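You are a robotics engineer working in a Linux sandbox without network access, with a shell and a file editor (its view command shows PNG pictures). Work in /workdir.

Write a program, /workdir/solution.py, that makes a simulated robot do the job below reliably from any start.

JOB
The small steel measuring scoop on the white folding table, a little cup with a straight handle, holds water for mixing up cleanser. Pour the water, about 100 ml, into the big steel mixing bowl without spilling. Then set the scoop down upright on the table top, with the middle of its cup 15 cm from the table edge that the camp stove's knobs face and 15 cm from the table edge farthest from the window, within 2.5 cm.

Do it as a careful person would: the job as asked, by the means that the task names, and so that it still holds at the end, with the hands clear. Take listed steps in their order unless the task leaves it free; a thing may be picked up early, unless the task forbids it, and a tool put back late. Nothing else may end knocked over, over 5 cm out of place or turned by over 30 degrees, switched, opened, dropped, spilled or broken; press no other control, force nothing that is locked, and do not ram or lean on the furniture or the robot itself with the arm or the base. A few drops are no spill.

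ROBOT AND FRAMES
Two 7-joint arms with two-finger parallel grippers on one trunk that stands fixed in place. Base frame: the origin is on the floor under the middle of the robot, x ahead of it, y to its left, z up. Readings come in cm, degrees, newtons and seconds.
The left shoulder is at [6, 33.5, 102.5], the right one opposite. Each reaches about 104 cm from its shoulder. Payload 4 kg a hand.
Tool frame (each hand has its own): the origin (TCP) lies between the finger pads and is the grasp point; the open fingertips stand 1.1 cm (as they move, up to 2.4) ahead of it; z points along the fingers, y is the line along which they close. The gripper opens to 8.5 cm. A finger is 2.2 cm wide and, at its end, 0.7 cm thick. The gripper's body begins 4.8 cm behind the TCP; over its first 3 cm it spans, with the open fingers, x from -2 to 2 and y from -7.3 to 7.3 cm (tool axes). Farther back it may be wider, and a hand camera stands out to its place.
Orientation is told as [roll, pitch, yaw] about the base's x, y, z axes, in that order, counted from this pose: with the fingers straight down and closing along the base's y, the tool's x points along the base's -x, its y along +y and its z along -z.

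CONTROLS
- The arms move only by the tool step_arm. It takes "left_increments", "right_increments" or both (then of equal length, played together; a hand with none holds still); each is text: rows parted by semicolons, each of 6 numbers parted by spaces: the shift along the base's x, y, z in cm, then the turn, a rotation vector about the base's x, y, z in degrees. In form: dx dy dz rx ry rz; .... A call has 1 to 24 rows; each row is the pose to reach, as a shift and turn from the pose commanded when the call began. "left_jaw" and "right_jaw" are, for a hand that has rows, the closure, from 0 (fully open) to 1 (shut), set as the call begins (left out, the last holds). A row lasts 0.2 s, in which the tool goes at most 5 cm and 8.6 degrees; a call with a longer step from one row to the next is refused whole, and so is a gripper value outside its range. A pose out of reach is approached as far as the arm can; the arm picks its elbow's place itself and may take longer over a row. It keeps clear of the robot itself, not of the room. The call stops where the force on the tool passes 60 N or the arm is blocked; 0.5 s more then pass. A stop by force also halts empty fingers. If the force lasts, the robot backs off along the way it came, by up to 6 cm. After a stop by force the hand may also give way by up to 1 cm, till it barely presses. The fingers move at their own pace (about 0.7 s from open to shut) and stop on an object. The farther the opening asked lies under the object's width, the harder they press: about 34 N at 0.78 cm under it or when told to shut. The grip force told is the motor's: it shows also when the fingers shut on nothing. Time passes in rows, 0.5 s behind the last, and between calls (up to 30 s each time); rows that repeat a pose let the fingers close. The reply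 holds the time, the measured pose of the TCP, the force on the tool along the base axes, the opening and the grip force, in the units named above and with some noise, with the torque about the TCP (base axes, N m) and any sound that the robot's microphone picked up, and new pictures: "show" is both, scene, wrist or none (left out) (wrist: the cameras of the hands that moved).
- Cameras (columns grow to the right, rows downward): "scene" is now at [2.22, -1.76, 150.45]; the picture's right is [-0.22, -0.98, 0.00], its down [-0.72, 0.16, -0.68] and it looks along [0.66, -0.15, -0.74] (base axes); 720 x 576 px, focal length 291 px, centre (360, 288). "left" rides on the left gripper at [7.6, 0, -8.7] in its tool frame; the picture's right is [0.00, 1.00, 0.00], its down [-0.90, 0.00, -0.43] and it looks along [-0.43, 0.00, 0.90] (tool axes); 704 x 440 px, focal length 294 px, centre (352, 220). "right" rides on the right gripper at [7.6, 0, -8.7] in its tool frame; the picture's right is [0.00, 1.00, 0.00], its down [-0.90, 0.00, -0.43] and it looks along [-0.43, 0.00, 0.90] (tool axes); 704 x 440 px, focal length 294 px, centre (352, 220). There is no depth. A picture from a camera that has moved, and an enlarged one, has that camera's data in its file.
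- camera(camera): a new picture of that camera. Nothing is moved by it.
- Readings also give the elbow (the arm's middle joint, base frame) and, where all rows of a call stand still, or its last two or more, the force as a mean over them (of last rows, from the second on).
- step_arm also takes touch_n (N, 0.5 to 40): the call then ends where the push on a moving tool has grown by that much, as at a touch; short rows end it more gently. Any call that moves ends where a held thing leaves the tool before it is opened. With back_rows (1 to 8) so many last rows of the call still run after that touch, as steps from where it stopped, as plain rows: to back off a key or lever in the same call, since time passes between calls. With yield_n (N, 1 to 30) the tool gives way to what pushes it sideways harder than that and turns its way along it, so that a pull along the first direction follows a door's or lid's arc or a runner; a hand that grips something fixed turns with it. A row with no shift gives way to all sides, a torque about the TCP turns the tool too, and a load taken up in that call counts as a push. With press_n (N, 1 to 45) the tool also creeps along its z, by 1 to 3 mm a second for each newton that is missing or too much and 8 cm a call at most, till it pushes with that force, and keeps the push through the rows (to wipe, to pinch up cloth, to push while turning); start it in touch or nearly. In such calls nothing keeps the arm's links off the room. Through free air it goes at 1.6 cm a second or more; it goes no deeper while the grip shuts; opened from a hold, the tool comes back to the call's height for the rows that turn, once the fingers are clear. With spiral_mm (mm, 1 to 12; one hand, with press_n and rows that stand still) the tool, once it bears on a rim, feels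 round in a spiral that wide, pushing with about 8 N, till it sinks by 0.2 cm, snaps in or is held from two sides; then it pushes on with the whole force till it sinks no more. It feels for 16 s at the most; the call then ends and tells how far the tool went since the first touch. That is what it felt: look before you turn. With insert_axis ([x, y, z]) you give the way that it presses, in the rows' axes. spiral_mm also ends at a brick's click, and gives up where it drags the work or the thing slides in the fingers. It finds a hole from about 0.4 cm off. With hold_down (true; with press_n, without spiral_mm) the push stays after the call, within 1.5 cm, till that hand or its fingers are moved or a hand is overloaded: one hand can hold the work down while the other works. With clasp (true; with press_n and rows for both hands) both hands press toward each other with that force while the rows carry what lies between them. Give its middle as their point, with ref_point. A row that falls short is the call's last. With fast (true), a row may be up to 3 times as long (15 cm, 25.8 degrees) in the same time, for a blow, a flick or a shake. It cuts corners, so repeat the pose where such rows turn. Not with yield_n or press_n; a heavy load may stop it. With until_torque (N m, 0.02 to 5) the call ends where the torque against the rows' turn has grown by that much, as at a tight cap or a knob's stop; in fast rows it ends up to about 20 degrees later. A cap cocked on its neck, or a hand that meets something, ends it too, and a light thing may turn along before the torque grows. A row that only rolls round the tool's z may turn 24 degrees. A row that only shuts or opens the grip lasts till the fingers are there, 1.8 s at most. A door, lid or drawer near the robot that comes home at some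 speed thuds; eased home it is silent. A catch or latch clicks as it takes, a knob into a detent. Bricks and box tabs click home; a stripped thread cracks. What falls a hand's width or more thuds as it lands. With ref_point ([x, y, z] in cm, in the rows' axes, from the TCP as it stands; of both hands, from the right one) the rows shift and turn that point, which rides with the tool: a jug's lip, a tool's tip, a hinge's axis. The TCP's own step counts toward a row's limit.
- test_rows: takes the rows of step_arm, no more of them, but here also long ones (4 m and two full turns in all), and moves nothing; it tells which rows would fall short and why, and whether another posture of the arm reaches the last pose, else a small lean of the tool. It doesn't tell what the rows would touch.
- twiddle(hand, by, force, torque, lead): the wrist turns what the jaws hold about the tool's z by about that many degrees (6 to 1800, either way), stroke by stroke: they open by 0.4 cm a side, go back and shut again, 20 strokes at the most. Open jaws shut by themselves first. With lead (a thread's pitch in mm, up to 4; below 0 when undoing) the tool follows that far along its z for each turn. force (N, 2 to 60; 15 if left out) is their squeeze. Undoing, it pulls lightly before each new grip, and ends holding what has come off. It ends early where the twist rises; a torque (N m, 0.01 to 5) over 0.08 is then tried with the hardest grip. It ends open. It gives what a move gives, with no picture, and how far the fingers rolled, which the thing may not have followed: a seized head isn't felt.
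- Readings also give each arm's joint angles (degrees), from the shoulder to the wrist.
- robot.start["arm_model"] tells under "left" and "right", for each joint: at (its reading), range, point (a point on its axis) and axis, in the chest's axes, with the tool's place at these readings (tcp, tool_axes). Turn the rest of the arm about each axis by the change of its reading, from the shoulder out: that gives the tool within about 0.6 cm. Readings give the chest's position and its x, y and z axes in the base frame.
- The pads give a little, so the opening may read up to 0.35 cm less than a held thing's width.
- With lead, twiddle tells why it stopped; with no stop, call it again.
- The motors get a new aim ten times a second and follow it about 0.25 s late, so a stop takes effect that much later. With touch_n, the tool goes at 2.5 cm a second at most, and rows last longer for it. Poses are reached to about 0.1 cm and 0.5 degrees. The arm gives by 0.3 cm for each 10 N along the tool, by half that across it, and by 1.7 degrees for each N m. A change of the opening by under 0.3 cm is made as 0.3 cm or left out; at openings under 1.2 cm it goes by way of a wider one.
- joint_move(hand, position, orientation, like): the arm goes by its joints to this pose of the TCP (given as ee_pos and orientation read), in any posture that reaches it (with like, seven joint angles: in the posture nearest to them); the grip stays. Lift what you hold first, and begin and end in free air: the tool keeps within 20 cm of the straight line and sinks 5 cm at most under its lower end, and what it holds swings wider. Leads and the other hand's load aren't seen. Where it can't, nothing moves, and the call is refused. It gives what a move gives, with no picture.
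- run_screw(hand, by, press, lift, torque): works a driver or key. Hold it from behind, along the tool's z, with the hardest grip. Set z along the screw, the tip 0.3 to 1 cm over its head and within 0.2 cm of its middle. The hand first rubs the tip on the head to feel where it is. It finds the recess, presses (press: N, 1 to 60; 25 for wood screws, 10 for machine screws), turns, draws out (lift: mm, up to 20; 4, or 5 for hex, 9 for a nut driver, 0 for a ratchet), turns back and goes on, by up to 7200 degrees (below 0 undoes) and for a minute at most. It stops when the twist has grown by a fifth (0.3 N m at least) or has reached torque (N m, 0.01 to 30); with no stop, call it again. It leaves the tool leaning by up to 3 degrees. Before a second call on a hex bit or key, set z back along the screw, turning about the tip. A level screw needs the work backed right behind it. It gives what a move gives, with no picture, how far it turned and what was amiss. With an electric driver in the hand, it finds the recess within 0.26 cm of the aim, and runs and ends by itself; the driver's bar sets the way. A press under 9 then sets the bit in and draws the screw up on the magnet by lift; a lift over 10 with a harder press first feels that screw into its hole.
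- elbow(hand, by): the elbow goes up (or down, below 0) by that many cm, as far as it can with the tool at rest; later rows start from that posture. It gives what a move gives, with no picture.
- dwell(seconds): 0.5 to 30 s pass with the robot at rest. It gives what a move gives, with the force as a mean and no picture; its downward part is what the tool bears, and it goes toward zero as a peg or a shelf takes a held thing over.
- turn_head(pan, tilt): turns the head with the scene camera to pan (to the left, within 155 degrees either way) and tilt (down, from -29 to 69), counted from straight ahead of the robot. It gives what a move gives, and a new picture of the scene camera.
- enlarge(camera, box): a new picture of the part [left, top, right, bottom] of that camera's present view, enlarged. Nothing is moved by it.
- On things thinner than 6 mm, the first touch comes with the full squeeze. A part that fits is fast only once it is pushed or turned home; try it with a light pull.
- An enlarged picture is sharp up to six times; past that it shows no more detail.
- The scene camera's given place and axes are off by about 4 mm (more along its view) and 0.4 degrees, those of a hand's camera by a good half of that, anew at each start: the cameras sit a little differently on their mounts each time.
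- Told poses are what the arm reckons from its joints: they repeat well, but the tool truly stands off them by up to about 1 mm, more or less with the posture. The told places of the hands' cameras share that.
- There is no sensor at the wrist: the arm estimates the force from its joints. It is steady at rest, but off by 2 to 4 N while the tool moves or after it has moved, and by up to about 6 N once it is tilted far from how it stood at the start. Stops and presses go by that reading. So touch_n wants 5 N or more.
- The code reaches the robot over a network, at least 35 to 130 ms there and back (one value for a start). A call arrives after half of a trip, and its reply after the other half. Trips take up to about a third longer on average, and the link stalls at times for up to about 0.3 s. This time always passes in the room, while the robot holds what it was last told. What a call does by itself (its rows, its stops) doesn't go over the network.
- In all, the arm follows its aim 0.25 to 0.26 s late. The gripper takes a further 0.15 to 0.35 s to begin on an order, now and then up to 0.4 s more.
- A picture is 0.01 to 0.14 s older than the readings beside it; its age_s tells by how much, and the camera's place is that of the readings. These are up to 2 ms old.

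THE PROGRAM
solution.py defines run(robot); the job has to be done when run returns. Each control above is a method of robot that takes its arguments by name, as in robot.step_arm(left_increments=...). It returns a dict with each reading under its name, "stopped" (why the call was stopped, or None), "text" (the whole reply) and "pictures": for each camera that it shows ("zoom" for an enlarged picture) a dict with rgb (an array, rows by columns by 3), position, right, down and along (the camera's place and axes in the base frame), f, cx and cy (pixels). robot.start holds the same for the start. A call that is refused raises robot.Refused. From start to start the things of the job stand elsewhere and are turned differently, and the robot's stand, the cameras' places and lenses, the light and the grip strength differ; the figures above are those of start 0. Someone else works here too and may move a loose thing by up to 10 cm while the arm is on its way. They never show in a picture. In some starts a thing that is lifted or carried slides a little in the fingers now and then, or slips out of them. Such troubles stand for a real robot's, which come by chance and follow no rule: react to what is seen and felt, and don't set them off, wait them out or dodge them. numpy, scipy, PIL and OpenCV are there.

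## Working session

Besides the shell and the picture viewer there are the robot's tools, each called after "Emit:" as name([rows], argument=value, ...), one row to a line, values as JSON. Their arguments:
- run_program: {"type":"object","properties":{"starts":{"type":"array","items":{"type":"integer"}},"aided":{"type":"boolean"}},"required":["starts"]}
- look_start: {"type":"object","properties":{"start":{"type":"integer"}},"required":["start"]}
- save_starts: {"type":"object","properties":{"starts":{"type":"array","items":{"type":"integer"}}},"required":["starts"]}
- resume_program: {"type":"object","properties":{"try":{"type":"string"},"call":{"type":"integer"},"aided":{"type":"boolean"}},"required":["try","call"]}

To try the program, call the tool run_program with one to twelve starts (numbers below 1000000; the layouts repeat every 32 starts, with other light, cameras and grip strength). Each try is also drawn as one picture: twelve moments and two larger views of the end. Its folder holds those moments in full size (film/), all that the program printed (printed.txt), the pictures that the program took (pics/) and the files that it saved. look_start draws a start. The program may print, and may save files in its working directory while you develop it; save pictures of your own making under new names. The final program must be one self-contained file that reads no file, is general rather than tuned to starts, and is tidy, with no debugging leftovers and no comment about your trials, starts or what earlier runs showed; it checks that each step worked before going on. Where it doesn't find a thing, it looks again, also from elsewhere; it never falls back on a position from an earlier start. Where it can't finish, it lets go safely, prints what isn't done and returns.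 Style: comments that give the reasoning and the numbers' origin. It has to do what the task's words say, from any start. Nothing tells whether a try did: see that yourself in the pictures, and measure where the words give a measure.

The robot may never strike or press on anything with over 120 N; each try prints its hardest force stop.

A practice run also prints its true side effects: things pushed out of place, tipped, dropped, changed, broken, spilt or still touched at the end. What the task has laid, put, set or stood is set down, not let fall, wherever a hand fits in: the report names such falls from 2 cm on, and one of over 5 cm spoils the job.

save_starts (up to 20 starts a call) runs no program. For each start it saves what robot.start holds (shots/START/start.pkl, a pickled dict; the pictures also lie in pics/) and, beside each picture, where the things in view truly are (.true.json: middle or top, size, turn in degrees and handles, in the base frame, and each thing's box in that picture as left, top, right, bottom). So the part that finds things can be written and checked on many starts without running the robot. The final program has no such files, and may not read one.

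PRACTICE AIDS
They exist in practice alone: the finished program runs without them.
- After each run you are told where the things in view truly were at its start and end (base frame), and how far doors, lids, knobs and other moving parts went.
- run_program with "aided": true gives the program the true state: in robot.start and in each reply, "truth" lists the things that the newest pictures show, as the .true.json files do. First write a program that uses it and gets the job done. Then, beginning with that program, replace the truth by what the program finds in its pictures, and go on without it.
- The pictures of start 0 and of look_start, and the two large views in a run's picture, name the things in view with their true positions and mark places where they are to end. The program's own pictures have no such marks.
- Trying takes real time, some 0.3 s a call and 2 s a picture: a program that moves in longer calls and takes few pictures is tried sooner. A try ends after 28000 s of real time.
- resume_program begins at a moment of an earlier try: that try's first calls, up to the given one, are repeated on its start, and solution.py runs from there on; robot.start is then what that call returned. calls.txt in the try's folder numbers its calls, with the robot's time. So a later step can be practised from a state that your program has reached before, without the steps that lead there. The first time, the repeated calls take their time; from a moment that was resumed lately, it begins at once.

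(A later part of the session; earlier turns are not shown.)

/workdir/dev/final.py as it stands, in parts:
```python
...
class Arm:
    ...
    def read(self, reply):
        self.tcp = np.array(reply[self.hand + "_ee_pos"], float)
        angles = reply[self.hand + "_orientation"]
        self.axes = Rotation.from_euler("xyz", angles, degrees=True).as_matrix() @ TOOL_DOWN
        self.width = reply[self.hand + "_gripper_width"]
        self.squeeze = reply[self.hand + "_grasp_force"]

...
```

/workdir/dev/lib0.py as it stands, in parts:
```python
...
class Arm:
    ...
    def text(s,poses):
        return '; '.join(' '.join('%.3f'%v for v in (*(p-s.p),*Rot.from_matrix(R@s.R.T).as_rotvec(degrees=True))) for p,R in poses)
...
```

View /workdir/dev/end032_0.png

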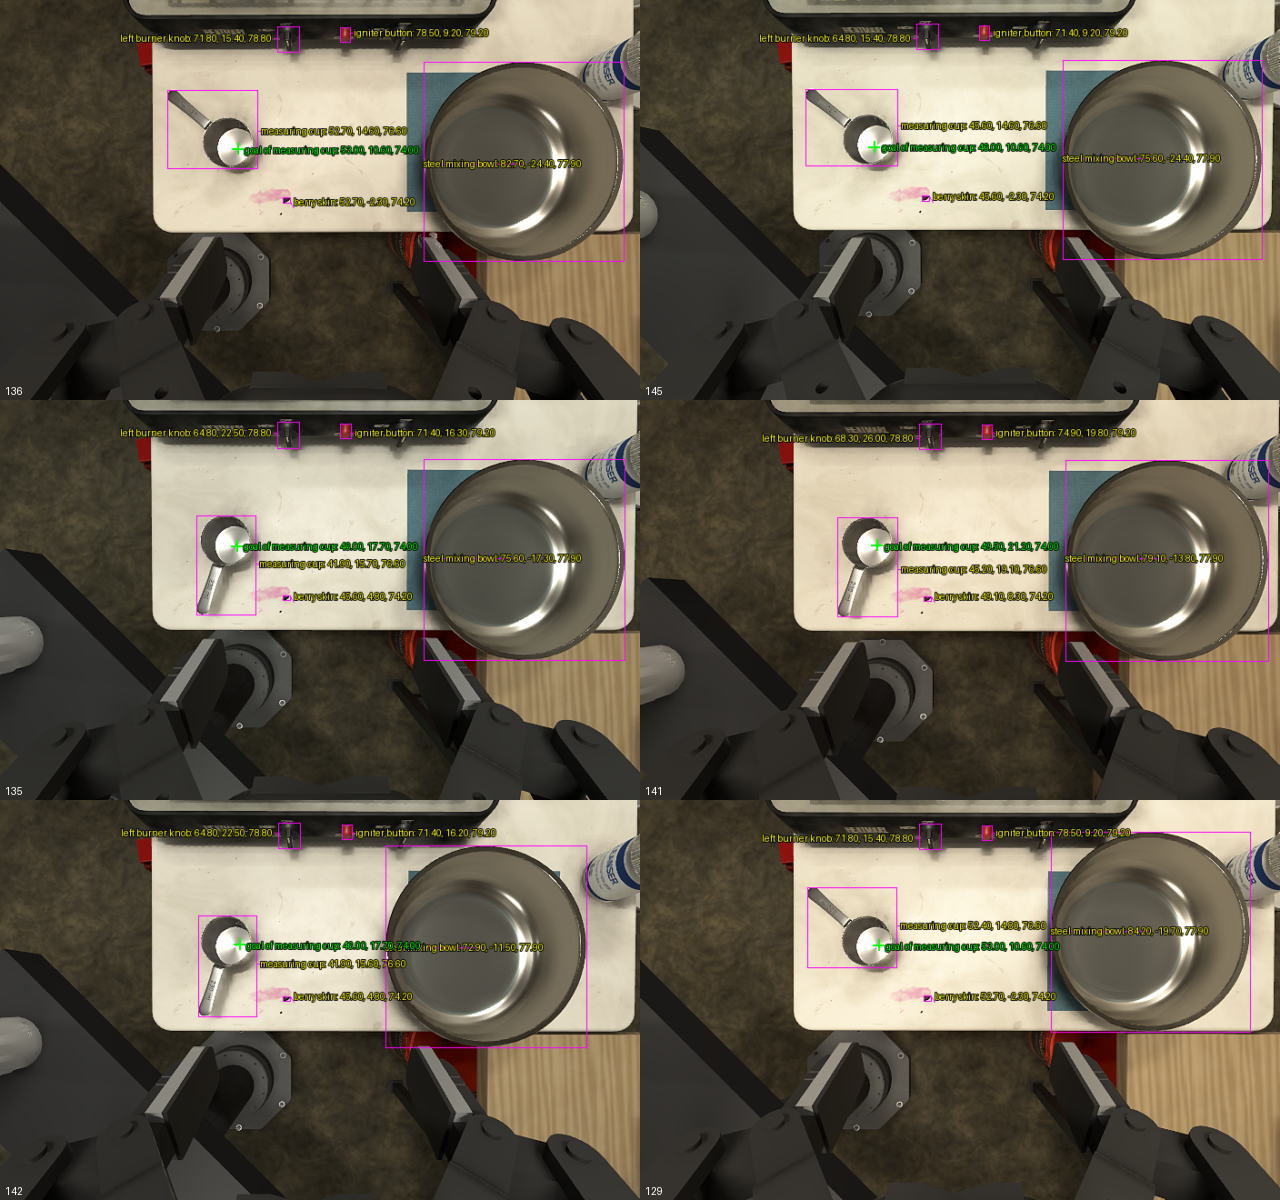

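View /workdir/dev/end032_1.png

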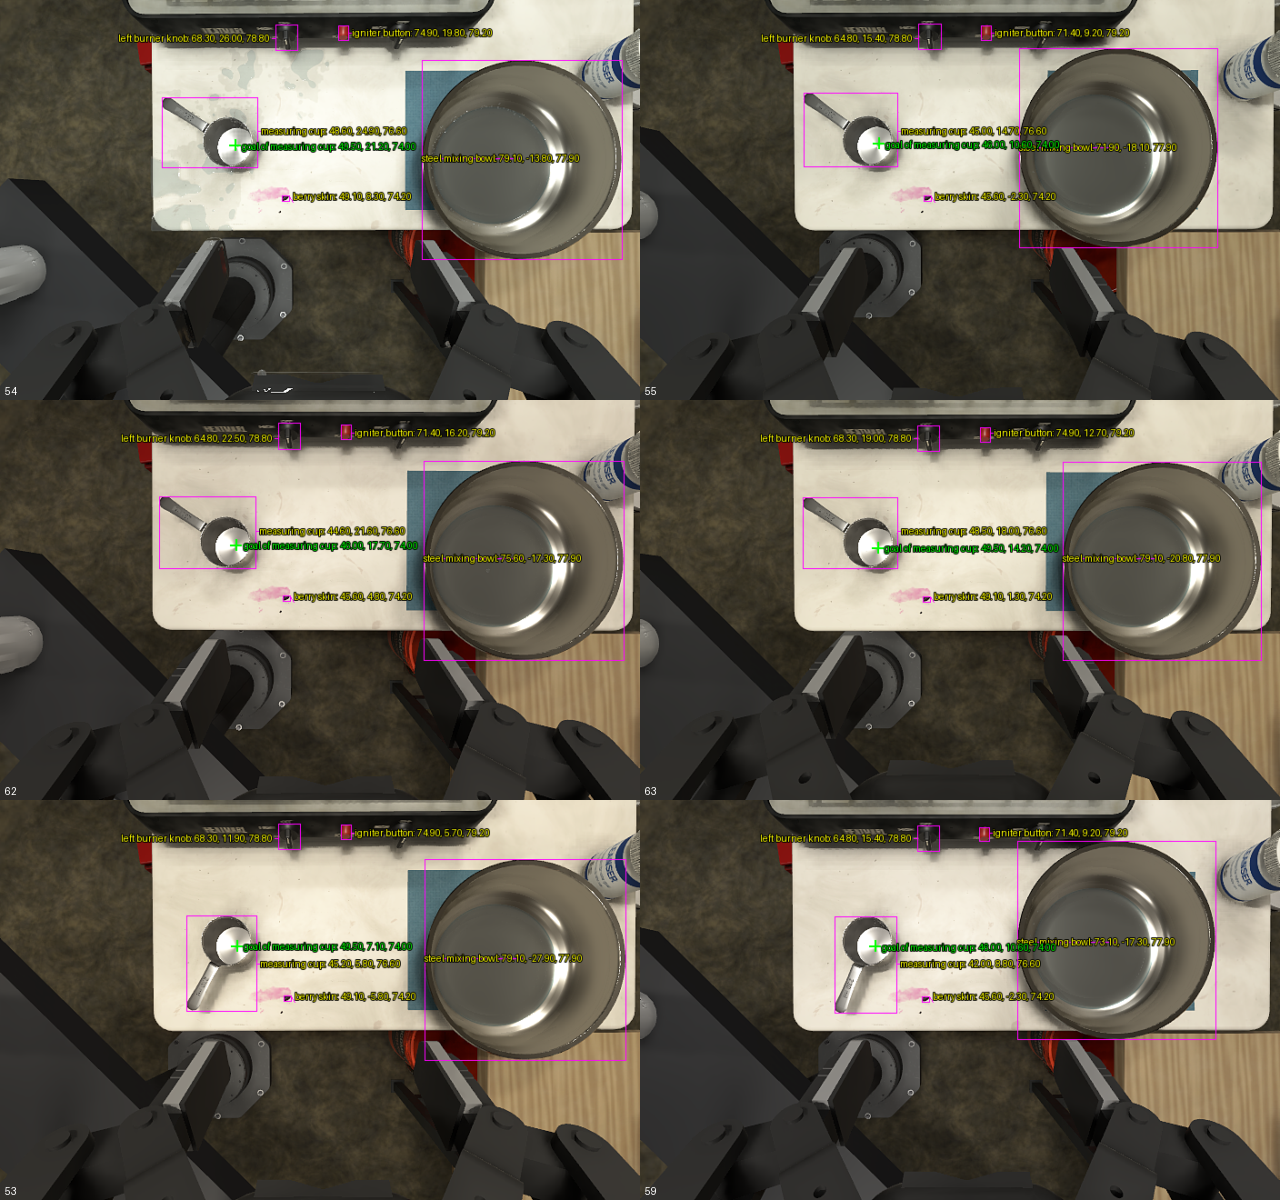

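Emit:
run_program(starts=[700000,700002,700003,700004,700005,700006,700009,700010,700011,700012,700015,700016])

```text
start 700000: the program ran to its end; ended at 171 s after 96 calls; force stops 0; side effects: spilled 20 ml or g; something was spilt; picture: runs/033_start700000/film.png
truly, at the start (base frame, cm): measuring cup middle [63.3, 1.6, 76.6], turned 135.0 degrees; steel mixing bowl middle [79.1, -20.9, 77.9], turned -45.0 degrees; glass pot lid middle [75.9, 34.4, 103.9], turned -97.0 degrees; berry skin middle [49.1, 1.3, 74.2], turned -5.0 degrees; left burner knob middle [68.3, 18.9, 78.8], turned to 0.0 degrees (shut 0.0, open 160.0); stock pot middle [75.9, 34.3, 92.0], turned -45.0 degrees
truly, at the end (base frame, cm): measuring cup middle [45.4, 12.8, 76.6], turned -159.0 degrees; steel mixing bowl middle [79.1, -20.9, 77.9], turned -45.0 degrees; berry skin middle [49.1, 1.3, 74.2], turned -5.0 degrees; berry skin middle [46.6, 0.1, 74.0], turned -4.0 degrees; igniter button middle [74.9, 12.7, 79.2], slid to -0.0 (shut 0.0, open 0.6); left burner knob middle [68.3, 18.9, 78.8], turned to 0.0 degrees (shut 0.0, open 160.0)
truly, parts that move: left burner knob turns from 0 (shut) to 160 (open) degrees: 0 at the start, 0 to 0 on the way, 0 at the end; igniter button slides from 0 (shut) to 6 (open) mm: -0 at the start, -0 to -0 on the way, -0 at the end; right burner knob turns from 0 (shut) to 160 (open) degrees: 0 at the start, 0 to 0 on the way, 0 at the end; right wind shield turns from 90 (shut) to 0 (open) degrees: 0 at the start, 0 to 0 on the way, 0 at the end; left wind shield turns from 90 (shut) to 0 (open) degrees: 0 at the start, 0 to 0 on the way, 0 at the end
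The scoop stands 15.4 cm from the knobs' edge and 15.0 cm from the edge farthest from the window.
The scoop slipped out of the fingers 2 time(s): water may be spilt.
The water is in the bowl.

start 700002: the program ran to its end; ended at 89 s after 48 calls; force stops 0; side effects: none; picture: runs/033_start700002/film.png
truly, at the start (base frame, cm): measuring cup middle [39.4, 14.5, 76.6], turned 135.0 degrees; steel mixing bowl middle [72.1, -11.3, 77.9], turned -35.0 degrees; glass pot lid middle [72.3, 38.0, 103.9], turned -97.0 degrees; stock pot middle [72.4, 37.8, 92.0], turned -45.0 degrees; left burner knob middle [64.8, 22.5, 78.8], turned to 0.0 degrees (shut 0.0, open 160.0); left wind shield middle [62.5, 54.4, 90.1], turned to 0.0 degrees (shut 90.0, open 0.0); igniter button middle [71.4, 16.3, 79.2], slid to -0.0 (shut 0.0, open 0.6); berry skin middle [45.6, 4.8, 74.2], turned -5.0 degrees; stove grate middle [79.4, 30.9, 81.4], turned -45.0 degrees; camp stove middle [79.7, 30.3, 78.6], turned -45.0 degrees
truly, at the end (base frame, cm): measuring cup middle [44.9, 21.8, 76.6], turned 103.0 degrees; steel mixing bowl middle [72.1, -11.3, 77.9], turned -35.0 degrees; berry skin middle [45.6, 4.8, 74.2], turned -5.0 degrees; left wind shield middle [62.5, 54.4, 90.1], turned to 0.0 degrees (shut 90.0, open 0.0); igniter button middle [71.4, 16.3, 79.2], slid to -0.0 (shut 0.0, open 0.6); left burner knob middle [64.8, 22.5, 78.8], turned to 0.0 degrees (shut 0.0, open 160.0)
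truly, parts that move: left burner knob turns from 0 (shut) to 160 (open) degrees: 0 at the start, 0 to 0 on the way, 0 at the end; left wind shield turns from 90 (shut) to 0 (open) degrees: 0 at the start, 0 to 0 on the way, 0 at the end; igniter button slides from 0 (shut) to 6 (open) mm: -0 at the start, -0 to -0 on the way, -0 at the end; right burner knob turns from 0 (shut) to 160 (open) degrees: 0 at the start, 0 to 0 on the way, 0 at the end; right wind shield turns from 90 (shut) to 0 (open) degrees: 0 at the start, 0 to 0 on the way, 0 at the end
The scoop stands 15.2 cm from the knobs' edge and 15.1 cm from the edge farthest from the window.
The water is in the bowl.

start 700003: the program ran to its end; ended at 100 s after 51 calls; force stops 0; side effects: none; picture: runs/033_start700003/film.png
truly, at the start (base frame, cm): measuring cup middle [51.7, 10.5, 76.6], turned 135.0 degrees; steel mixing bowl middle [79.1, -20.8, 77.9], turned -45.0 degrees; glass pot lid middle [75.9, 34.5, 103.9], turned -97.0 degrees; berry skin middle [49.1, 1.3, 74.2], turned -5.0 degrees
truly, at the end (base frame, cm): measuring cup middle [48.6, 17.9, 76.6], turned 97.0 degrees; steel mixing bowl middle [79.1, -20.8, 77.9], turned -45.0 degrees; berry skin middle [49.1, 1.3, 74.2], turned -5.0 degrees; igniter button middle [74.9, 12.7, 79.2], slid to -0.0 (shut 0.0, open 0.6); left burner knob middle [68.3, 19.0, 78.8], turned to 0.0 degrees (shut 0.0, open 160.0)
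truly, parts that move: igniter button slides from 0 (shut) to 6 (open) mm: -0 at the start, -0 to -0 on the way, -0 at the end; right burner knob turns from 0 (shut) to 160 (open) degrees: 0 at the start, 0 to 0 on the way, 0 at the end; left burner knob turns from 0 (shut) to 160 (open) degrees: 0 at the start, 0 to 0 on the way, 0 at the end; right wind shield turns from 90 (shut) to 0 (open) degrees: 0 at the start, 0 to 0 on the way, 0 at the end; left wind shield turns from 90 (shut) to 0 (open) degrees: 0 at the start, 0 to 0 on the way, 0 at the end
The scoop stands 14.9 cm from the knobs' edge and 15.0 cm from the edge farthest from the window.
The water is in the bowl.

start 700004: the program ran to its end; ended at 95 s after 49 calls; force stops 0; side effects: none; picture: runs/033_start700004/film.png
truly, at the start (base frame, cm): measuring cup middle [47.7, 4.8, 76.6], turned 135.0 degrees; steel mixing bowl middle [70.4, -19.7, 77.9], turned -141.0 degrees; glass pot lid middle [72.3, 30.9, 103.9], turned -97.0 degrees; left burner knob middle [64.8, 15.4, 78.8], turned to 0.0 degrees (shut 0.0, open 160.0); stock pot middle [72.4, 30.7, 92.0], turned -45.0 degrees; berry skin middle [45.6, -2.3, 74.2], turned -5.0 degrees; left wind shield middle [62.5, 47.4, 90.1], turned to 0.0 degrees (shut 90.0, open 0.0); igniter button middle [71.4, 9.2, 79.2], slid to -0.0 (shut 0.0, open 0.6); shop towel middle [77.6, -19.9, 74.0], its own corners [[59.3, -19.2, 74.1], [78.4, -38.3, 74.2], [96.0, -20.6, 74.1], [76.9, -1.5, 74.1]], 100% lying open
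truly, at the end (base frame, cm): measuring cup middle [45.0, 14.5, 76.6], turned 99.0 degrees; steel mixing bowl middle [70.4, -19.7, 77.9], turned -141.0 degrees; berry skin middle [45.6, -2.3, 74.2], turned -5.0 degrees; left wind shield middle [62.5, 47.4, 90.1], turned to 0.0 degrees (shut 90.0, open 0.0); igniter button middle [71.4, 9.2, 79.2], slid to -0.0 (shut 0.0, open 0.6); left burner knob middle [64.8, 15.4, 78.8], turned to 0.0 degrees (shut 0.0, open 160.0)
truly, parts that move: left burner knob turns from 0 (shut) to 160 (open) degrees: 0 at the start, 0 to 0 on the way, 0 at the end; left wind shield turns from 90 (shut) to 0 (open) degrees: 0 at the start, 0 to 0 on the way, 0 at the end; igniter button slides from 0 (shut) to 6 (open) mm: -0 at the start, -0 to -0 on the way, -0 at the end; right burner knob turns from 0 (shut) to 160 (open) degrees: 0 at the start, 0 to 0 on the way, 0 at the end; right wind shield turns from 90 (shut) to 0 (open) degrees: 0 at the start, 0 to 0 on the way, 0 at the end
The scoop stands 14.8 cm from the knobs' edge and 14.9 cm from the edge farthest from the window.
The water is in the bowl.

start 700005: the program ran to its end; ended at 91 s after 49 calls; force stops 0; side effects: none; picture: runs/033_start700005/film.png
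truly, at the start (base frame, cm): measuring cup middle [42.0, 11.0, 76.6], turned 135.0 degrees; steel mixing bowl middle [71.5, -12.9, 77.9], turned -42.0 degrees; glass pot lid middle [75.9, 34.5, 103.9], turned -97.0 degrees; left wind shield middle [66.0, 50.9, 90.1], turned to 0.0 degrees (shut 90.0, open 0.0); stock pot middle [75.9, 34.3, 92.0], turned -45.0 degrees; left burner knob middle [68.3, 19.0, 78.8], turned to 0.0 degrees (shut 0.0, open 160.0); berry skin middle [49.1, 1.3, 74.2], turned -5.0 degrees; igniter button middle [74.9, 12.7, 79.2], slid to -0.0 (shut 0.0, open 0.6); stove grate middle [82.9, 27.4, 81.4], turned -45.0 degrees
truly, at the end (base frame, cm): measuring cup middle [48.2, 18.4, 76.6], turned 99.0 degrees; steel mixing bowl middle [71.5, -12.9, 77.9], turned -42.0 degrees; berry skin middle [49.1, 1.3, 74.2], turned -5.0 degrees; igniter button middle [74.9, 12.7, 79.2], slid to -0.0 (shut 0.0, open 0.6); left burner knob middle [68.3, 19.0, 78.8], turned to 0.0 degrees (shut 0.0, open 160.0)
truly, parts that move: left wind shield turns from 90 (shut) to 0 (open) degrees: 0 at the start, 0 to 0 on the way, 0 at the end; left burner knob turns from 0 (shut) to 160 (open) degrees: 0 at the start, 0 to 0 on the way, 0 at the end; igniter button slides from 0 (shut) to 6 (open) mm: -0 at the start, -0 to -0 on the way, -0 at the end; right burner knob turns from 0 (shut) to 160 (open) degrees: 0 at the start, 0 to 0 on the way, 0 at the end; right wind shield turns from 90 (shut) to 0 (open) degrees: 0 at the start, 0 to 0 on the way, 0 at the end
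The scoop stands 15.0 cm from the knobs' edge and 14.8 cm from the edge farthest from the window.
The water is in the bowl.

start 700006: the program ran to its end; ended at 90 s after 49 calls; force stops 0; side effects: none; picture: runs/033_start700006/film.png
truly, at the start (base frame, cm): measuring cup middle [57.8, -5.5, 76.6], turned 135.0 degrees; steel mixing bowl middle [78.1, -24.1, 77.9], turned -38.0 degrees; glass pot lid middle [75.9, 27.4, 103.9], turned -97.0 degrees; left burner knob middle [68.3, 11.9, 78.8], turned to 0.0 degrees (shut 0.0, open 160.0); berry skin middle [49.1, -5.8, 74.2], turned -5.0 degrees; stock pot middle [75.9, 27.2, 92.0], turned -45.0 degrees; left wind shield middle [66.1, 43.8, 90.1], turned to 0.0 degrees (shut 90.0, open 0.0); igniter button middle [74.9, 5.6, 79.2], slid to -0.0 (shut 0.0, open 0.6)
truly, at the end (base frame, cm): measuring cup middle [45.6, 5.5, 76.6], turned -164.0 degrees; steel mixing bowl middle [78.1, -24.1, 77.9], turned -38.0 degrees; berry skin middle [49.1, -5.8, 74.2], turned -5.0 degrees; igniter button middle [74.9, 5.6, 79.2], slid to -0.0 (shut 0.0, open 0.6); left burner knob middle [68.3, 11.9, 78.8], turned to 0.0 degrees (shut 0.0, open 160.0)
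truly, parts that move: left burner knob turns from 0 (shut) to 160 (open) degrees: 0 at the start, 0 to 0 on the way, 0 at the end; left wind shield turns from 90 (shut) to 0 (open) degrees: 0 at the start, 0 to 0 on the way, 0 at the end; igniter button slides from 0 (shut) to 6 (open) mm: -0 at the start, -0 to -0 on the way, -0 at the end; right burner knob turns from 0 (shut) to 160 (open) degrees: 0 at the start, 0 to 0 on the way, 0 at the end; right wind shield turns from 90 (shut) to 0 (open) degrees: 0 at the start, 0 to 0 on the way, 0 at the end
The scoop stands 15.0 cm from the knobs' edge and 15.2 cm from the edge farthest from the window.
The water is in the bowl.

start 700009: the program ran to its end; ended at 97 s after 50 calls; force stops 0; side effects: none; picture: runs/033_start700009/film.png
truly, at the start (base frame, cm): measuring cup middle [55.5, -5.4, 76.6], turned 135.0 degrees; steel mixing bowl middle [77.0, -21.5, 77.9], turned -44.0 degrees; glass pot lid middle [72.3, 30.9, 103.9], turned -97.0 degrees; left burner knob middle [64.8, 15.4, 78.8], turned to 0.0 degrees (shut 0.0, open 160.0); berry skin middle [45.6, -2.3, 74.2], turned -5.0 degrees; stock pot middle [72.4, 30.7, 92.0], turned -45.0 degrees; igniter button middle [71.4, 9.2, 79.2], slid to -0.0 (shut 0.0, open 0.6); right burner knob middle [77.6, 2.6, 78.8], turned to 0.0 degrees (shut 0.0, open 160.0); stove grate middle [79.4, 23.8, 81.4], turned -45.0 degrees; left wind shield middle [62.5, 47.4, 90.1], turned to 0.0 degrees (shut 90.0, open 0.0)
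truly, at the end (base frame, cm): measuring cup middle [41.5, 8.8, 76.6], turned -159.0 degrees; steel mixing bowl middle [77.0, -21.5, 77.9], turned -44.0 degrees; berry skin middle [45.6, -2.3, 74.2], turned -5.0 degrees; left wind shield middle [62.5, 47.4, 90.1], turned to 0.0 degrees (shut 90.0, open 0.0); igniter button middle [71.4, 9.2, 79.2], slid to -0.0 (shut 0.0, open 0.6); left burner knob middle [64.8, 15.4, 78.8], turned to 0.0 degrees (shut 0.0, open 160.0)
truly, parts that move: left burner knob turns from 0 (shut) to 160 (open) degrees: 0 at the start, 0 to 0 on the way, 0 at the end; igniter button slides from 0 (shut) to 6 (open) mm: -0 at the start, -0 to -0 on the way, -0 at the end; right burner knob turns from 0 (shut) to 160 (open) degrees: 0 at the start, 0 to 0 on the way, 0 at the end; left wind shield turns from 90 (shut) to 0 (open) degrees: 0 at the start, 0 to 0 on the way, 0 at the end; right wind shield turns from 90 (shut) to 0 (open) degrees: 0 at the start, 0 to 0 on the way, 0 at the end
The scoop stands 14.9 cm from the knobs' edge and 15.0 cm from the edge farthest from the window.
The water is in the bowl.

start 700010: the program ran to its end; ended at 91 s after 49 calls; force stops 0; side effects: none; picture: runs/033_start700010/film.png
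truly, at the start (base frame, cm): measuring cup middle [65.7, 1.6, 76.6], turned 135.0 degrees; steel mixing bowl middle [75.6, -24.4, 77.9], turned -45.0 degrees; glass pot lid middle [72.3, 30.9, 103.9], turned -97.0 degrees; left burner knob middle [64.8, 15.4, 78.8], turned to 0.0 degrees (shut 0.0, open 160.0); stock pot middle [72.4, 30.7, 92.0], turned -45.0 degrees; berry skin middle [45.6, -2.3, 74.2], turned -5.0 degrees; igniter button middle [71.4, 9.2, 79.2], slid to -0.0 (shut 0.0, open 0.6); left wind shield middle [62.5, 47.4, 90.1], turned to 0.0 degrees (shut 90.0, open 0.0)
truly, at the end (base frame, cm): measuring cup middle [41.7, 9.0, 76.6], turned -157.0 degrees; steel mixing bowl middle [75.6, -24.4, 77.9], turned -45.0 degrees; berry skin middle [45.6, -2.3, 74.2], turned -5.0 degrees; berry skin middle [43.0, -3.4, 74.0], turned -4.0 degrees; left wind shield middle [62.5, 47.4, 90.1], turned to 0.0 degrees (shut 90.0, open 0.0); igniter button middle [71.4, 9.2, 79.2], slid to -0.0 (shut 0.0, open 0.6); left burner knob middle [64.8, 15.4, 78.8], turned to 0.0 degrees (shut 0.0, open 160.0)
truly, parts that move: left burner knob turns from 0 (shut) to 160 (open) degrees: 0 at the start, 0 to 0 on the way, 0 at the end; igniter button slides from 0 (shut) to 6 (open) mm: -0 at the start, -0 to -0 on the way, -0 at the end; left wind shield turns from 90 (shut) to 0 (open) degrees: 0 at the start, 0 to 0 on the way, 0 at the end; right burner knob turns from 0 (shut) to 160 (open) degrees: 0 at the start, 0 to 0 on the way, 0 at the end; right wind shield turns from 90 (shut) to 0 (open) degrees: 0 at the start, 0 to 0 on the way, 0 at the end
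The scoop stands 15.2 cm from the knobs' edge and 14.8 cm from the edge farthest from the window.
The water is in the bowl.

start 700011: the program ran to its end; ended at 89 s after 49 calls; force stops 0; side effects: none; picture: runs/033_start700011/film.png
truly, at the start (base frame, cm): measuring cup middle [52.4, 12.6, 76.6], turned 135.0 degrees; steel mixing bowl middle [75.5, -17.2, 77.9], turned -50.0 degrees; glass pot lid middle [75.9, 34.5, 103.9], turned -97.0 degrees; stock pot middle [75.9, 34.3, 92.0], turned -45.0 degrees; left wind shield middle [66.0, 50.9, 90.1], turned to 0.0 degrees (shut 90.0, open 0.0); left burner knob middle [68.3, 19.0, 78.8], turned to 0.0 degrees (shut 0.0, open 160.0); berry skin middle [49.1, 1.3, 74.2], turned -5.0 degrees; igniter button middle [74.9, 12.7, 79.2], slid to -0.0 (shut 0.0, open 0.6); stove grate middle [82.9, 27.4, 81.4], turned -45.0 degrees
truly, at the end (base frame, cm): measuring cup middle [48.8, 18.4, 76.6], turned 98.0 degrees; steel mixing bowl middle [75.5, -17.2, 77.9], turned -50.0 degrees; berry skin middle [49.1, 1.3, 74.2], turned -5.0 degrees; berry skin middle [46.6, 0.1, 74.0], turned -4.0 degrees; igniter button middle [74.9, 12.7, 79.2], slid to -0.0 (shut 0.0, open 0.6); left burner knob middle [68.3, 19.0, 78.8], turned to 0.0 degrees (shut 0.0, open 160.0)
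truly, parts that move: left wind shield turns from 90 (shut) to 0 (open) degrees: 0 at the start, 0 to 0 on the way, 0 at the end; left burner knob turns from 0 (shut) to 160 (open) degrees: 0 at the start, 0 to 0 on the way, 0 at the end; igniter button slides from 0 (shut) to 6 (open) mm: -0 at the start, -0 to -0 on the way, -0 at the end; right burner knob turns from 0 (shut) to 160 (open) degrees: 0 at the start, 0 to 0 on the way, 0 at the end; right wind shield turns from 90 (shut) to 0 (open) degrees: 0 at the start, 0 to 0 on the way, 0 at the end
The scoop stands 15.3 cm from the knobs' edge and 14.9 cm from the edge farthest from the window.
The water is in the bowl.

start 700012: the program ran to its end; ended at 94 s after 51 calls; force stops 0; side effects: none; picture: runs/033_start700012/film.png
truly, at the start (base frame, cm): measuring cup middle [70.7, 2.0, 76.6], turned 135.0 degrees; steel mixing bowl middle [86.2, -20.8, 77.9], turned -45.0 degrees; left burner knob middle [75.4, 19.0, 78.8], turned to 0.0 degrees (shut 0.0, open 160.0); glass pot lid middle [82.9, 34.5, 103.9], turned -97.0 degrees
truly, at the end (base frame, cm): measuring cup middle [52.2, 12.7, 76.6], turned -162.0 degrees; steel mixing bowl middle [86.2, -20.8, 77.9], turned -45.0 degrees; berry skin middle [56.2, 1.3, 74.2], turned -5.0 degrees; igniter button middle [82.0, 12.7, 79.2], slid to -0.0 (shut 0.0, open 0.6); left burner knob middle [75.4, 19.0, 78.8], turned to 0.0 degrees (shut 0.0, open 160.0)
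truly, parts that move: left burner knob turns from 0 (shut) to 160 (open) degrees: 0 at the start, 0 to 0 on the way, 0 at the end; igniter button slides from 0 (shut) to 6 (open) mm: -0 at the start, -0 to -0 on the way, -0 at the end; right burner knob turns from 0 (shut) to 160 (open) degrees: 0 at the start, 0 to 0 on the way, 0 at the end; right wind shield turns from 90 (shut) to 0 (open) degrees: 0 at the start, 0 to 0 on the way, 0 at the end; left wind shield turns from 90 (shut) to 0 (open) degrees: 0 at the start, 0 to 0 on the way, 0 at the end
The scoop stands 15.0 cm from the knobs' edge and 15.0 cm from the edge farthest from the window.
The water is in the bowl.

start 700015: the program ran to its end; ended at 90 s after 49 calls; force stops 0; side effects: none; picture: runs/033_start700015/film.png
truly, at the start (base frame, cm): measuring cup middle [70.6, 1.7, 76.6], turned 135.0 degrees; steel mixing bowl middle [86.2, -20.8, 77.9], turned -45.0 degrees; berry skin middle [56.2, 1.3, 74.2], turned -5.0 degrees; left burner knob middle [75.4, 19.0, 78.8], turned to 0.0 degrees (shut 0.0, open 160.0); glass pot lid middle [82.9, 34.5, 103.9], turned -97.0 degrees
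truly, at the end (base frame, cm): measuring cup middle [52.4, 12.9, 76.6], turned -162.0 degrees; steel mixing bowl middle [86.2, -20.8, 77.9], turned -45.0 degrees; berry skin middle [56.2, 1.3, 74.2], turned -5.0 degrees; igniter button middle [82.0, 12.7, 79.2], slid to -0.0 (shut 0.0, open 0.6); left burner knob middle [75.4, 19.0, 78.8], turned to 0.0 degrees (shut 0.0, open 160.0)
truly, parts that move: left burner knob turns from 0 (shut) to 160 (open) degrees: 0 at the start, 0 to 0 on the way, 0 at the end; igniter button slides from 0 (shut) to 6 (open) mm: -0 at the start, -0 to -0 on the way, -0 at the end; right burner knob turns from 0 (shut) to 160 (open) degrees: 0 at the start, 0 to 0 on the way, 0 at the end; right wind shield turns from 90 (shut) to 0 (open) degrees: 0 at the start, 0 to 0 on the way, 0 at the end; left wind shield turns from 90 (shut) to 0 (open) degrees: 0 at the start, 0 to 0 on the way, 0 at the end
The scoop stands 15.2 cm from the knobs' edge and 14.9 cm from the edge farthest from the window.
The water is in the bowl.

start 700016: the program ran to its end; ended at 92 s after 49 calls; force stops 0; side effects: none; picture: runs/033_start700016/film.png
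truly, at the start (base frame, cm): measuring cup middle [56.7, 0.6, 76.6], turned 135.0 degrees; steel mixing bowl middle [79.1, -20.9, 77.9], turned -45.0 degrees; glass pot lid middle [75.9, 34.4, 103.9], turned -97.0 degrees; berry skin middle [49.1, 1.3, 74.2], turned -5.0 degrees; left burner knob middle [68.3, 18.9, 78.8], turned to 0.0 degrees (shut 0.0, open 160.0); stock pot middle [75.9, 34.3, 92.0], turned -45.0 degrees
truly, at the end (base frame, cm): measuring cup middle [45.4, 12.6, 76.6], turned -158.0 degrees; steel mixing bowl middle [79.1, -20.9, 77.9], turned -45.0 degrees; berry skin middle [49.1, 1.3, 74.2], turned -5.0 degrees; igniter button middle [74.9, 12.7, 79.2], slid to -0.0 (shut 0.0, open 0.6); left burner knob middle [68.3, 18.9, 78.8], turned to 0.0 degrees (shut 0.0, open 160.0)
truly, parts that move: left burner knob turns from 0 (shut) to 160 (open) degrees: 0 at the start, 0 to 0 on the way, 0 at the end; igniter button slides from 0 (shut) to 6 (open) mm: -0 at the start, -0 to -0 on the way, -0 at the end; right burner knob turns from 0 (shut) to 160 (open) degrees: 0 at the start, 0 to 0 on the way, 0 at the end; right wind shield turns from 90 (shut) to 0 (open) degrees: 0 at the start, 0 to 0 on the way, 0 at the end; left wind shield turns from 90 (shut) to 0 (open) degrees: 0 at the start, 0 to 0 on the way, 0 at the end
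The scoop stands 15.3 cm from the knobs' edge and 14.9 cm from the edge farthest from the window.
The water is in the bowl.
```

```bash
cd /workdir && cmp dev/final.py solution.py && echo same; cut -c1-170 runs/033_start700000/calls.txt; ls runs/033_start700000/pics | grep png | tr '\n' ' '
```

```text
same
1 5.3 s step_arm
2 6.6 s turn_head
3 13.6 s joint_move
4 13.7 s camera
5 14.7 s joint_move
6 14.8 s camera
7 15.2 s enlarge
8 15.8 s test_rows
9 19.2 s step_arm
10 19.3 s camera
11 22.0 s step_arm
12 22.1 s camera
13 23.4 s step_arm
14 26.7 s step_arm
15 26.8 s camera
16 33.1 s step_arm
17 34.5 s step_arm
18 34.6 s camera
19 36.5 s step_arm
20 36.6 s camera
21 39.9 s step_arm
22 41.0 s dwell
23 42.2 s step_arm
24 43.8 s step_arm
25 46.6 s step_arm
26 48.1 s step_arm
27 52.8 s joint_move
28 52.9 s camera
29 53.4 s enlarge
30 53.7 s enlarge
31 54.2 s test_rows
32 57.0 s step_arm
33 57.1 s camera
34 59.8 s step_arm
35 59.9 s camera
36 61.1 s step_arm
37 64.5 s step_arm
38 64.6 s camera
39 70.9 s step_arm
40 72.3 s step_arm
41 72.4 s camera
42 74.3 s step_arm
43 74.4 s camera
44 78.5 s step_arm
45 79.6 s dwell
46 80.8 s step_arm
47 82.5 s step_arm
48 85.3 s step_arm
49 86.5 s step_arm
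50 90.8 s joint_move
51 91.0 s camera
52 91.4 s enlarge
53 91.6 s enlarge
54 92.0 s test_rows
55 95.0 s step_arm
56 95.1 s camera
57 97.8 s step_arm
58 97.9 s camera
59 99.1 s step_arm
60 102.5 s step_arm
61 102.6 s camera
62 104.4 s step_arm
63 106.0 s step_arm
64 106.1 s camera
65 108.0 s step_arm
66 108.1 s camera
67 112.8 s step_arm
68 112.9 s camera
69 118.4 s step_arm
70 118.5 s camera
71 119.0 s test_rows
72 120.7 s step_arm
73 126.1 s step_arm
74 131.5 s step_arm
75 135.7 s step_arm
76 137.8 s dwell
77 137.9 s camera
78 139.2 s step_arm
79 144.6 s step_arm
80 147.2 s step_arm
81 148.8 s step_arm
82 148.9 s camera
83 154.0 s step_arm
84 154.1 s camera
85 156.1 s step_arm
86 156.2 s camera
87 157.7 s step_arm
88 157.8 s camera
89 161.2 s step_arm
90 163.2 s step_arm
91 166.0 s step_arm
92 168.1 s step_arm
93 170.0 s joint_move
94 170.1 s camera
95 170.5 s enlarge
96 170.8 s enlarge
000_left.png 000_right.png 000_scene.png 003_scene.png 006_right.png 008_right.png 009_zoom.png 013_right.png 015_right.png 019_right.png 023_right.png 025_right.png 036_right.png 037_zoom.png 038_zoom.png 041_right.png 044_right.png 047_right.png 051_right.png 053_right.png 064_right.png 065_zoom.png 066_zoom.png 069_right.png 072_right.png 075_right.png 079_right.png 081_right.png 084_right.png 086_right.png 096_right.png 102_right.png 105_right.png 107_right.png 109_right.png 116_right.png 117_zoom.png 118_zoom.png 
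```

View /workdir/runs/033_start700000/film.png

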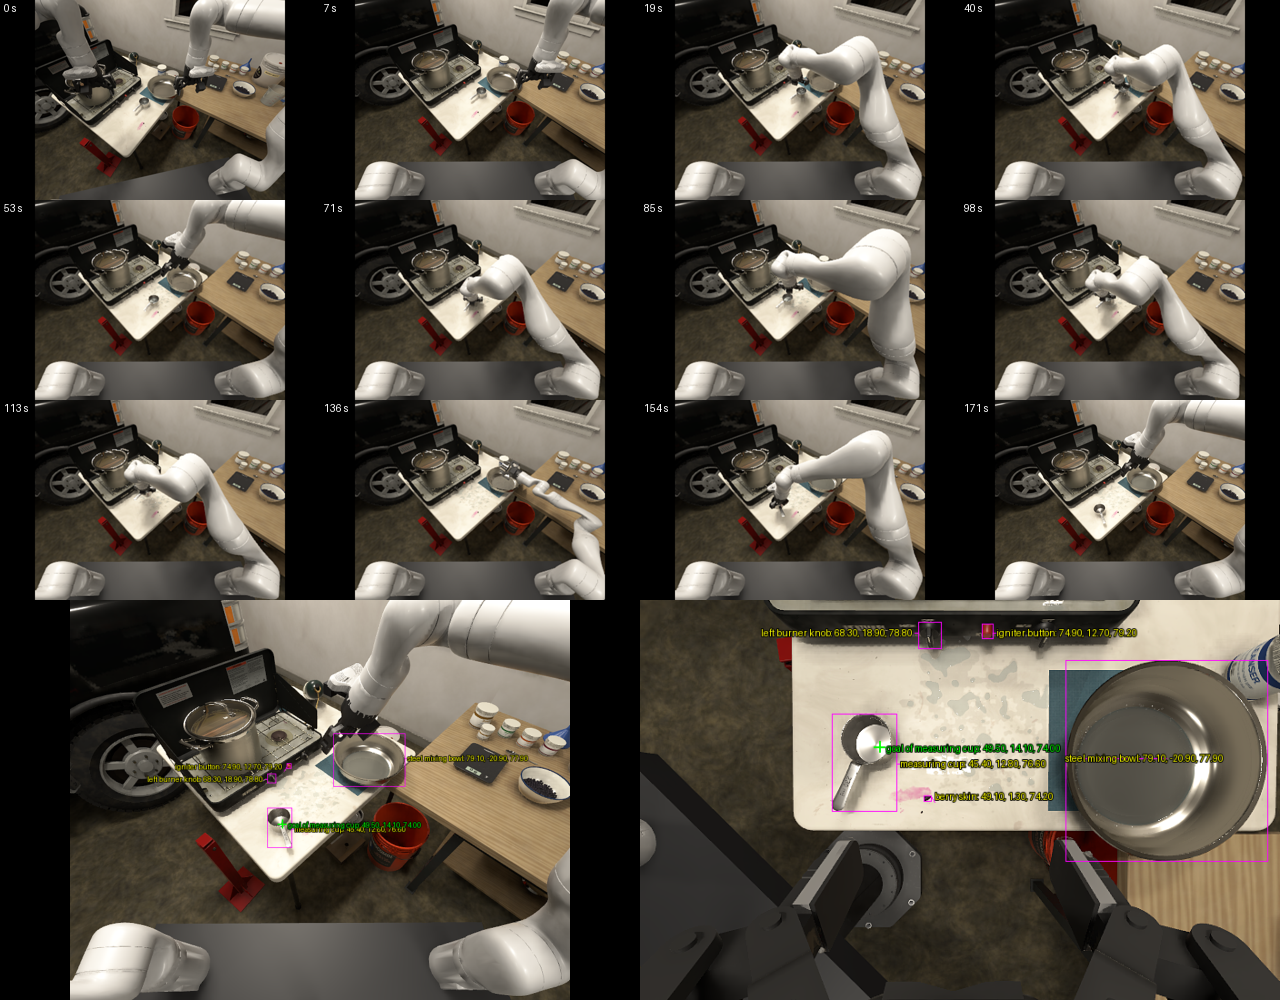

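```bash
cd /workdir && python3 - <<'E'
import glob
for r in sorted(glob.glob('runs/03[123]_*')):
    L=[l.split() for l in open(r+'/calls.txt')]
    t=[float(l[1]) for l in L]; n=[l[3] for l in L]
    out=[]
    # closing = first step_arm after the pattern camera, step, step, camera that follows a test_rows
    for i in range(len(L)-10):
        if n[i:i+9]==['test_rows','step_arm','camera','step_arm','camera','step_arm','step_arm','camera','step_arm']:
            j=i+8; d=[]
            while n[j]=='step_arm': d.append(round(t[j]-t[j-1],1)); j+=1
            out.append(d)
    print(r[5:],out,'SLIP' if 'slipped' in open(r+'/printed.txt').read() else '')
E
python3 - <<'E'
from PIL import Image, ImageDraw
import glob
P=[19,23,25,36,47,51,53,64,75,79,81,84]
sheet=Image.new('RGB',(3*560,4*350))
for i,p in enumerate(P):
    im=Image.open(f'/workdir/runs/033_start700000/pics/{p:03d}_right.png').resize((560,350))
    ImageDraw.Draw(im).text((5,5),str(p),fill=(255,255,0))
    sheet.paste(im,(560*(i//4),350*(i%4)))
sheet.save('/workdir/dev/s700000.png')
E
```

```text
031_start20 [[2.2]] 
031_start21 [[6.4, 1.4]] 
031_start22 [[2.3]] 
031_start23 [[1.9]] 
031_start24 [[2.3]] 
031_start25 [[2.1]] 
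031_start26 [[2.1]] 
031_start27 [[2.6]] 
031_start28 [[2.1]] 
031_start29 [[1.7]] 
031_start30 [[2.2]] 
031_start31 [[2.1]] 
032_start129 [[2.2]] 
032_start135 [[2.3]] 
032_start136 [[2.5], [2.3], [2.6], [2.1], [2.6]] SLIP
032_start141 [[1.9, 1.8]] 
032_start142 [[2.1]] 
032_start145 [[2.0]] 
032_start53 [[1.8]] 
032_start54 [[1.9], [1.7], [2.1], [1.9]] SLIP
032_start55 [[2.0]] 
032_start59 [[1.9, 1.4]] 
032_start62 [[1.8]] 
032_start63 [[2.1]] 
033_start700000 [[6.3, 1.4], [6.3, 1.4], [1.8, 1.6]] SLIP
033_start700002 [[1.9]] 
033_start700003 [[6.3, 1.6]] 
033_start700004 [[2.2]] 
033_start700005 [[2.2]] 
033_start700006 [[2.6]] 
033_start700009 [[6.3, 1.4]] 
033_start700010 [[2.3]] 
033_start700011 [[1.9]] 
033_start700012 [[2.8]] 
033_start700015 [[1.7]] 
033_start700016 [[2.2]] 
```

View /workdir/dev/s700000.png

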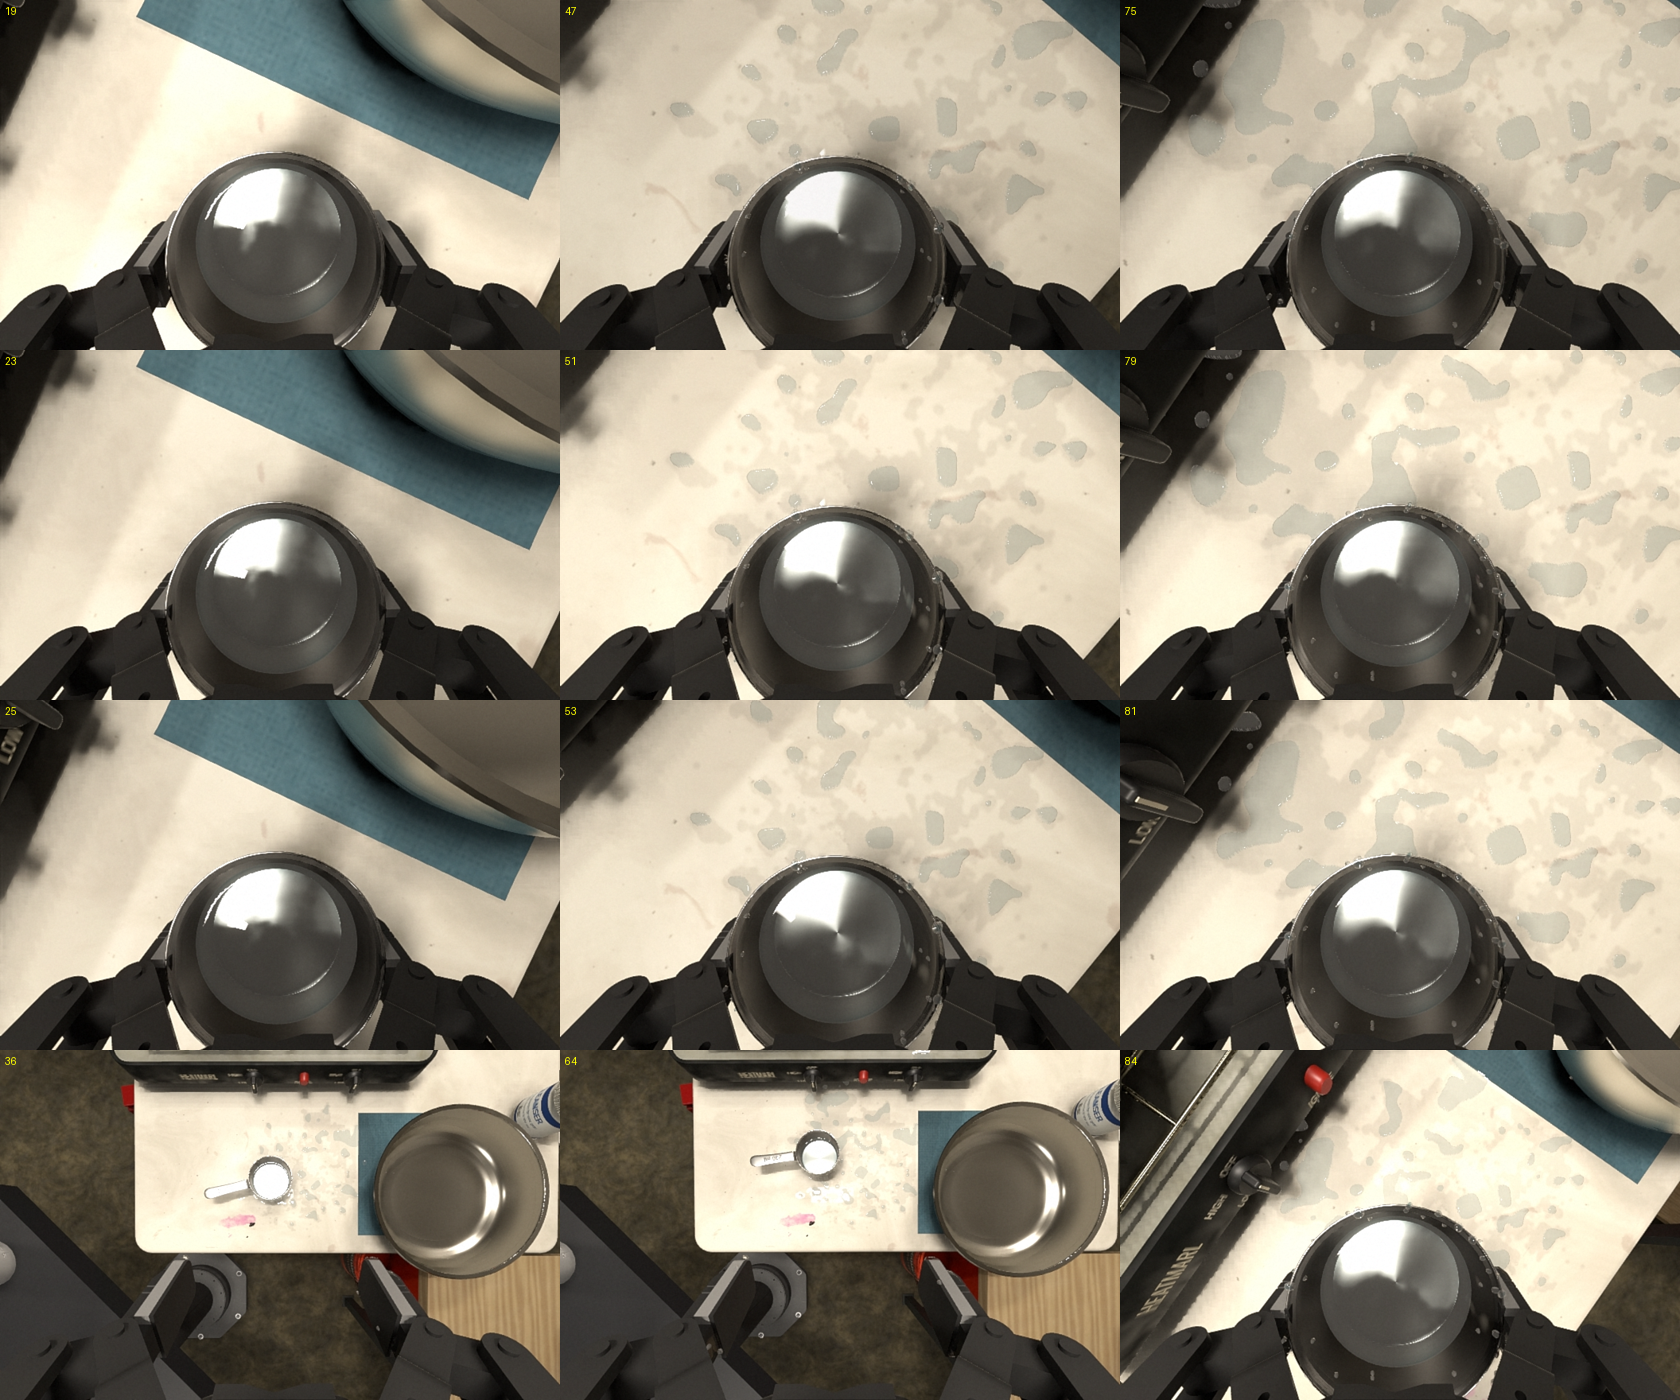

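```bash
cd /workdir && cat dev/wrap.py && cat dev/final.py dev/wrap.py > solution.py
```

```text
# ---- dev only
import pickle, inspect
class Rec:
    def __init__(s,robot):
        s.r=robot; s.start=robot.start; s.Refused=robot.Refused; s.log=[]; s.T={}; s.note('start',robot.start,{})
    def note(s,name,rep,kw):
        t=rep.get('truth') or []
        if isinstance(t,dict): t=t.get('things',t)
        for x in t: s.T[x['name']]=x
        e={k:v for k,v in rep.items() if k not in('pictures','truth','text')}
        e['pics']={k:{**v,'rgb':cv2.imencode('.png',v['rgb'])[1]} for k,v in rep.get('pictures',{}).items()}
        e['T']={k:s.T.get(k) for k in ('measuring cup','steel mixing bowl','glass pot lid','left burner knob')}; e['seen']=[x['name'] for x in t]; e['name']=name; e['text']=rep.get('text')
        fr=[f for f in inspect.stack(0) if isinstance(f.frame.f_locals.get('self'),Job)]
        e['tag']='/'.join(f.function for f in fr[::-1] if f.function!='work'); e['kw']={k:v for k,v in kw.items() if 'incr' not in k}
        if fr:
            j=fr[0].frame.f_locals['self']; e['state']={k:(dict(vars(getattr(j,k))) if getattr(j,k) is not None else None) for k in ('table','scene','hold')}
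        s.log.append(e)
    def __getattr__(s,name):
        def f(**kw):
            try: rep=getattr(s.r,name)(**kw)
            except s.Refused as why:
                s.note(name,{'stopped':'REFUSED '+str(why)},kw); raise
            s.note(name,rep,kw); return rep
        return f
_run=run
def run(robot):
    r=Rec(robot)
    try: _run(r)
    finally: pickle.dump(r.log,open('log.pkl','wb'))
```

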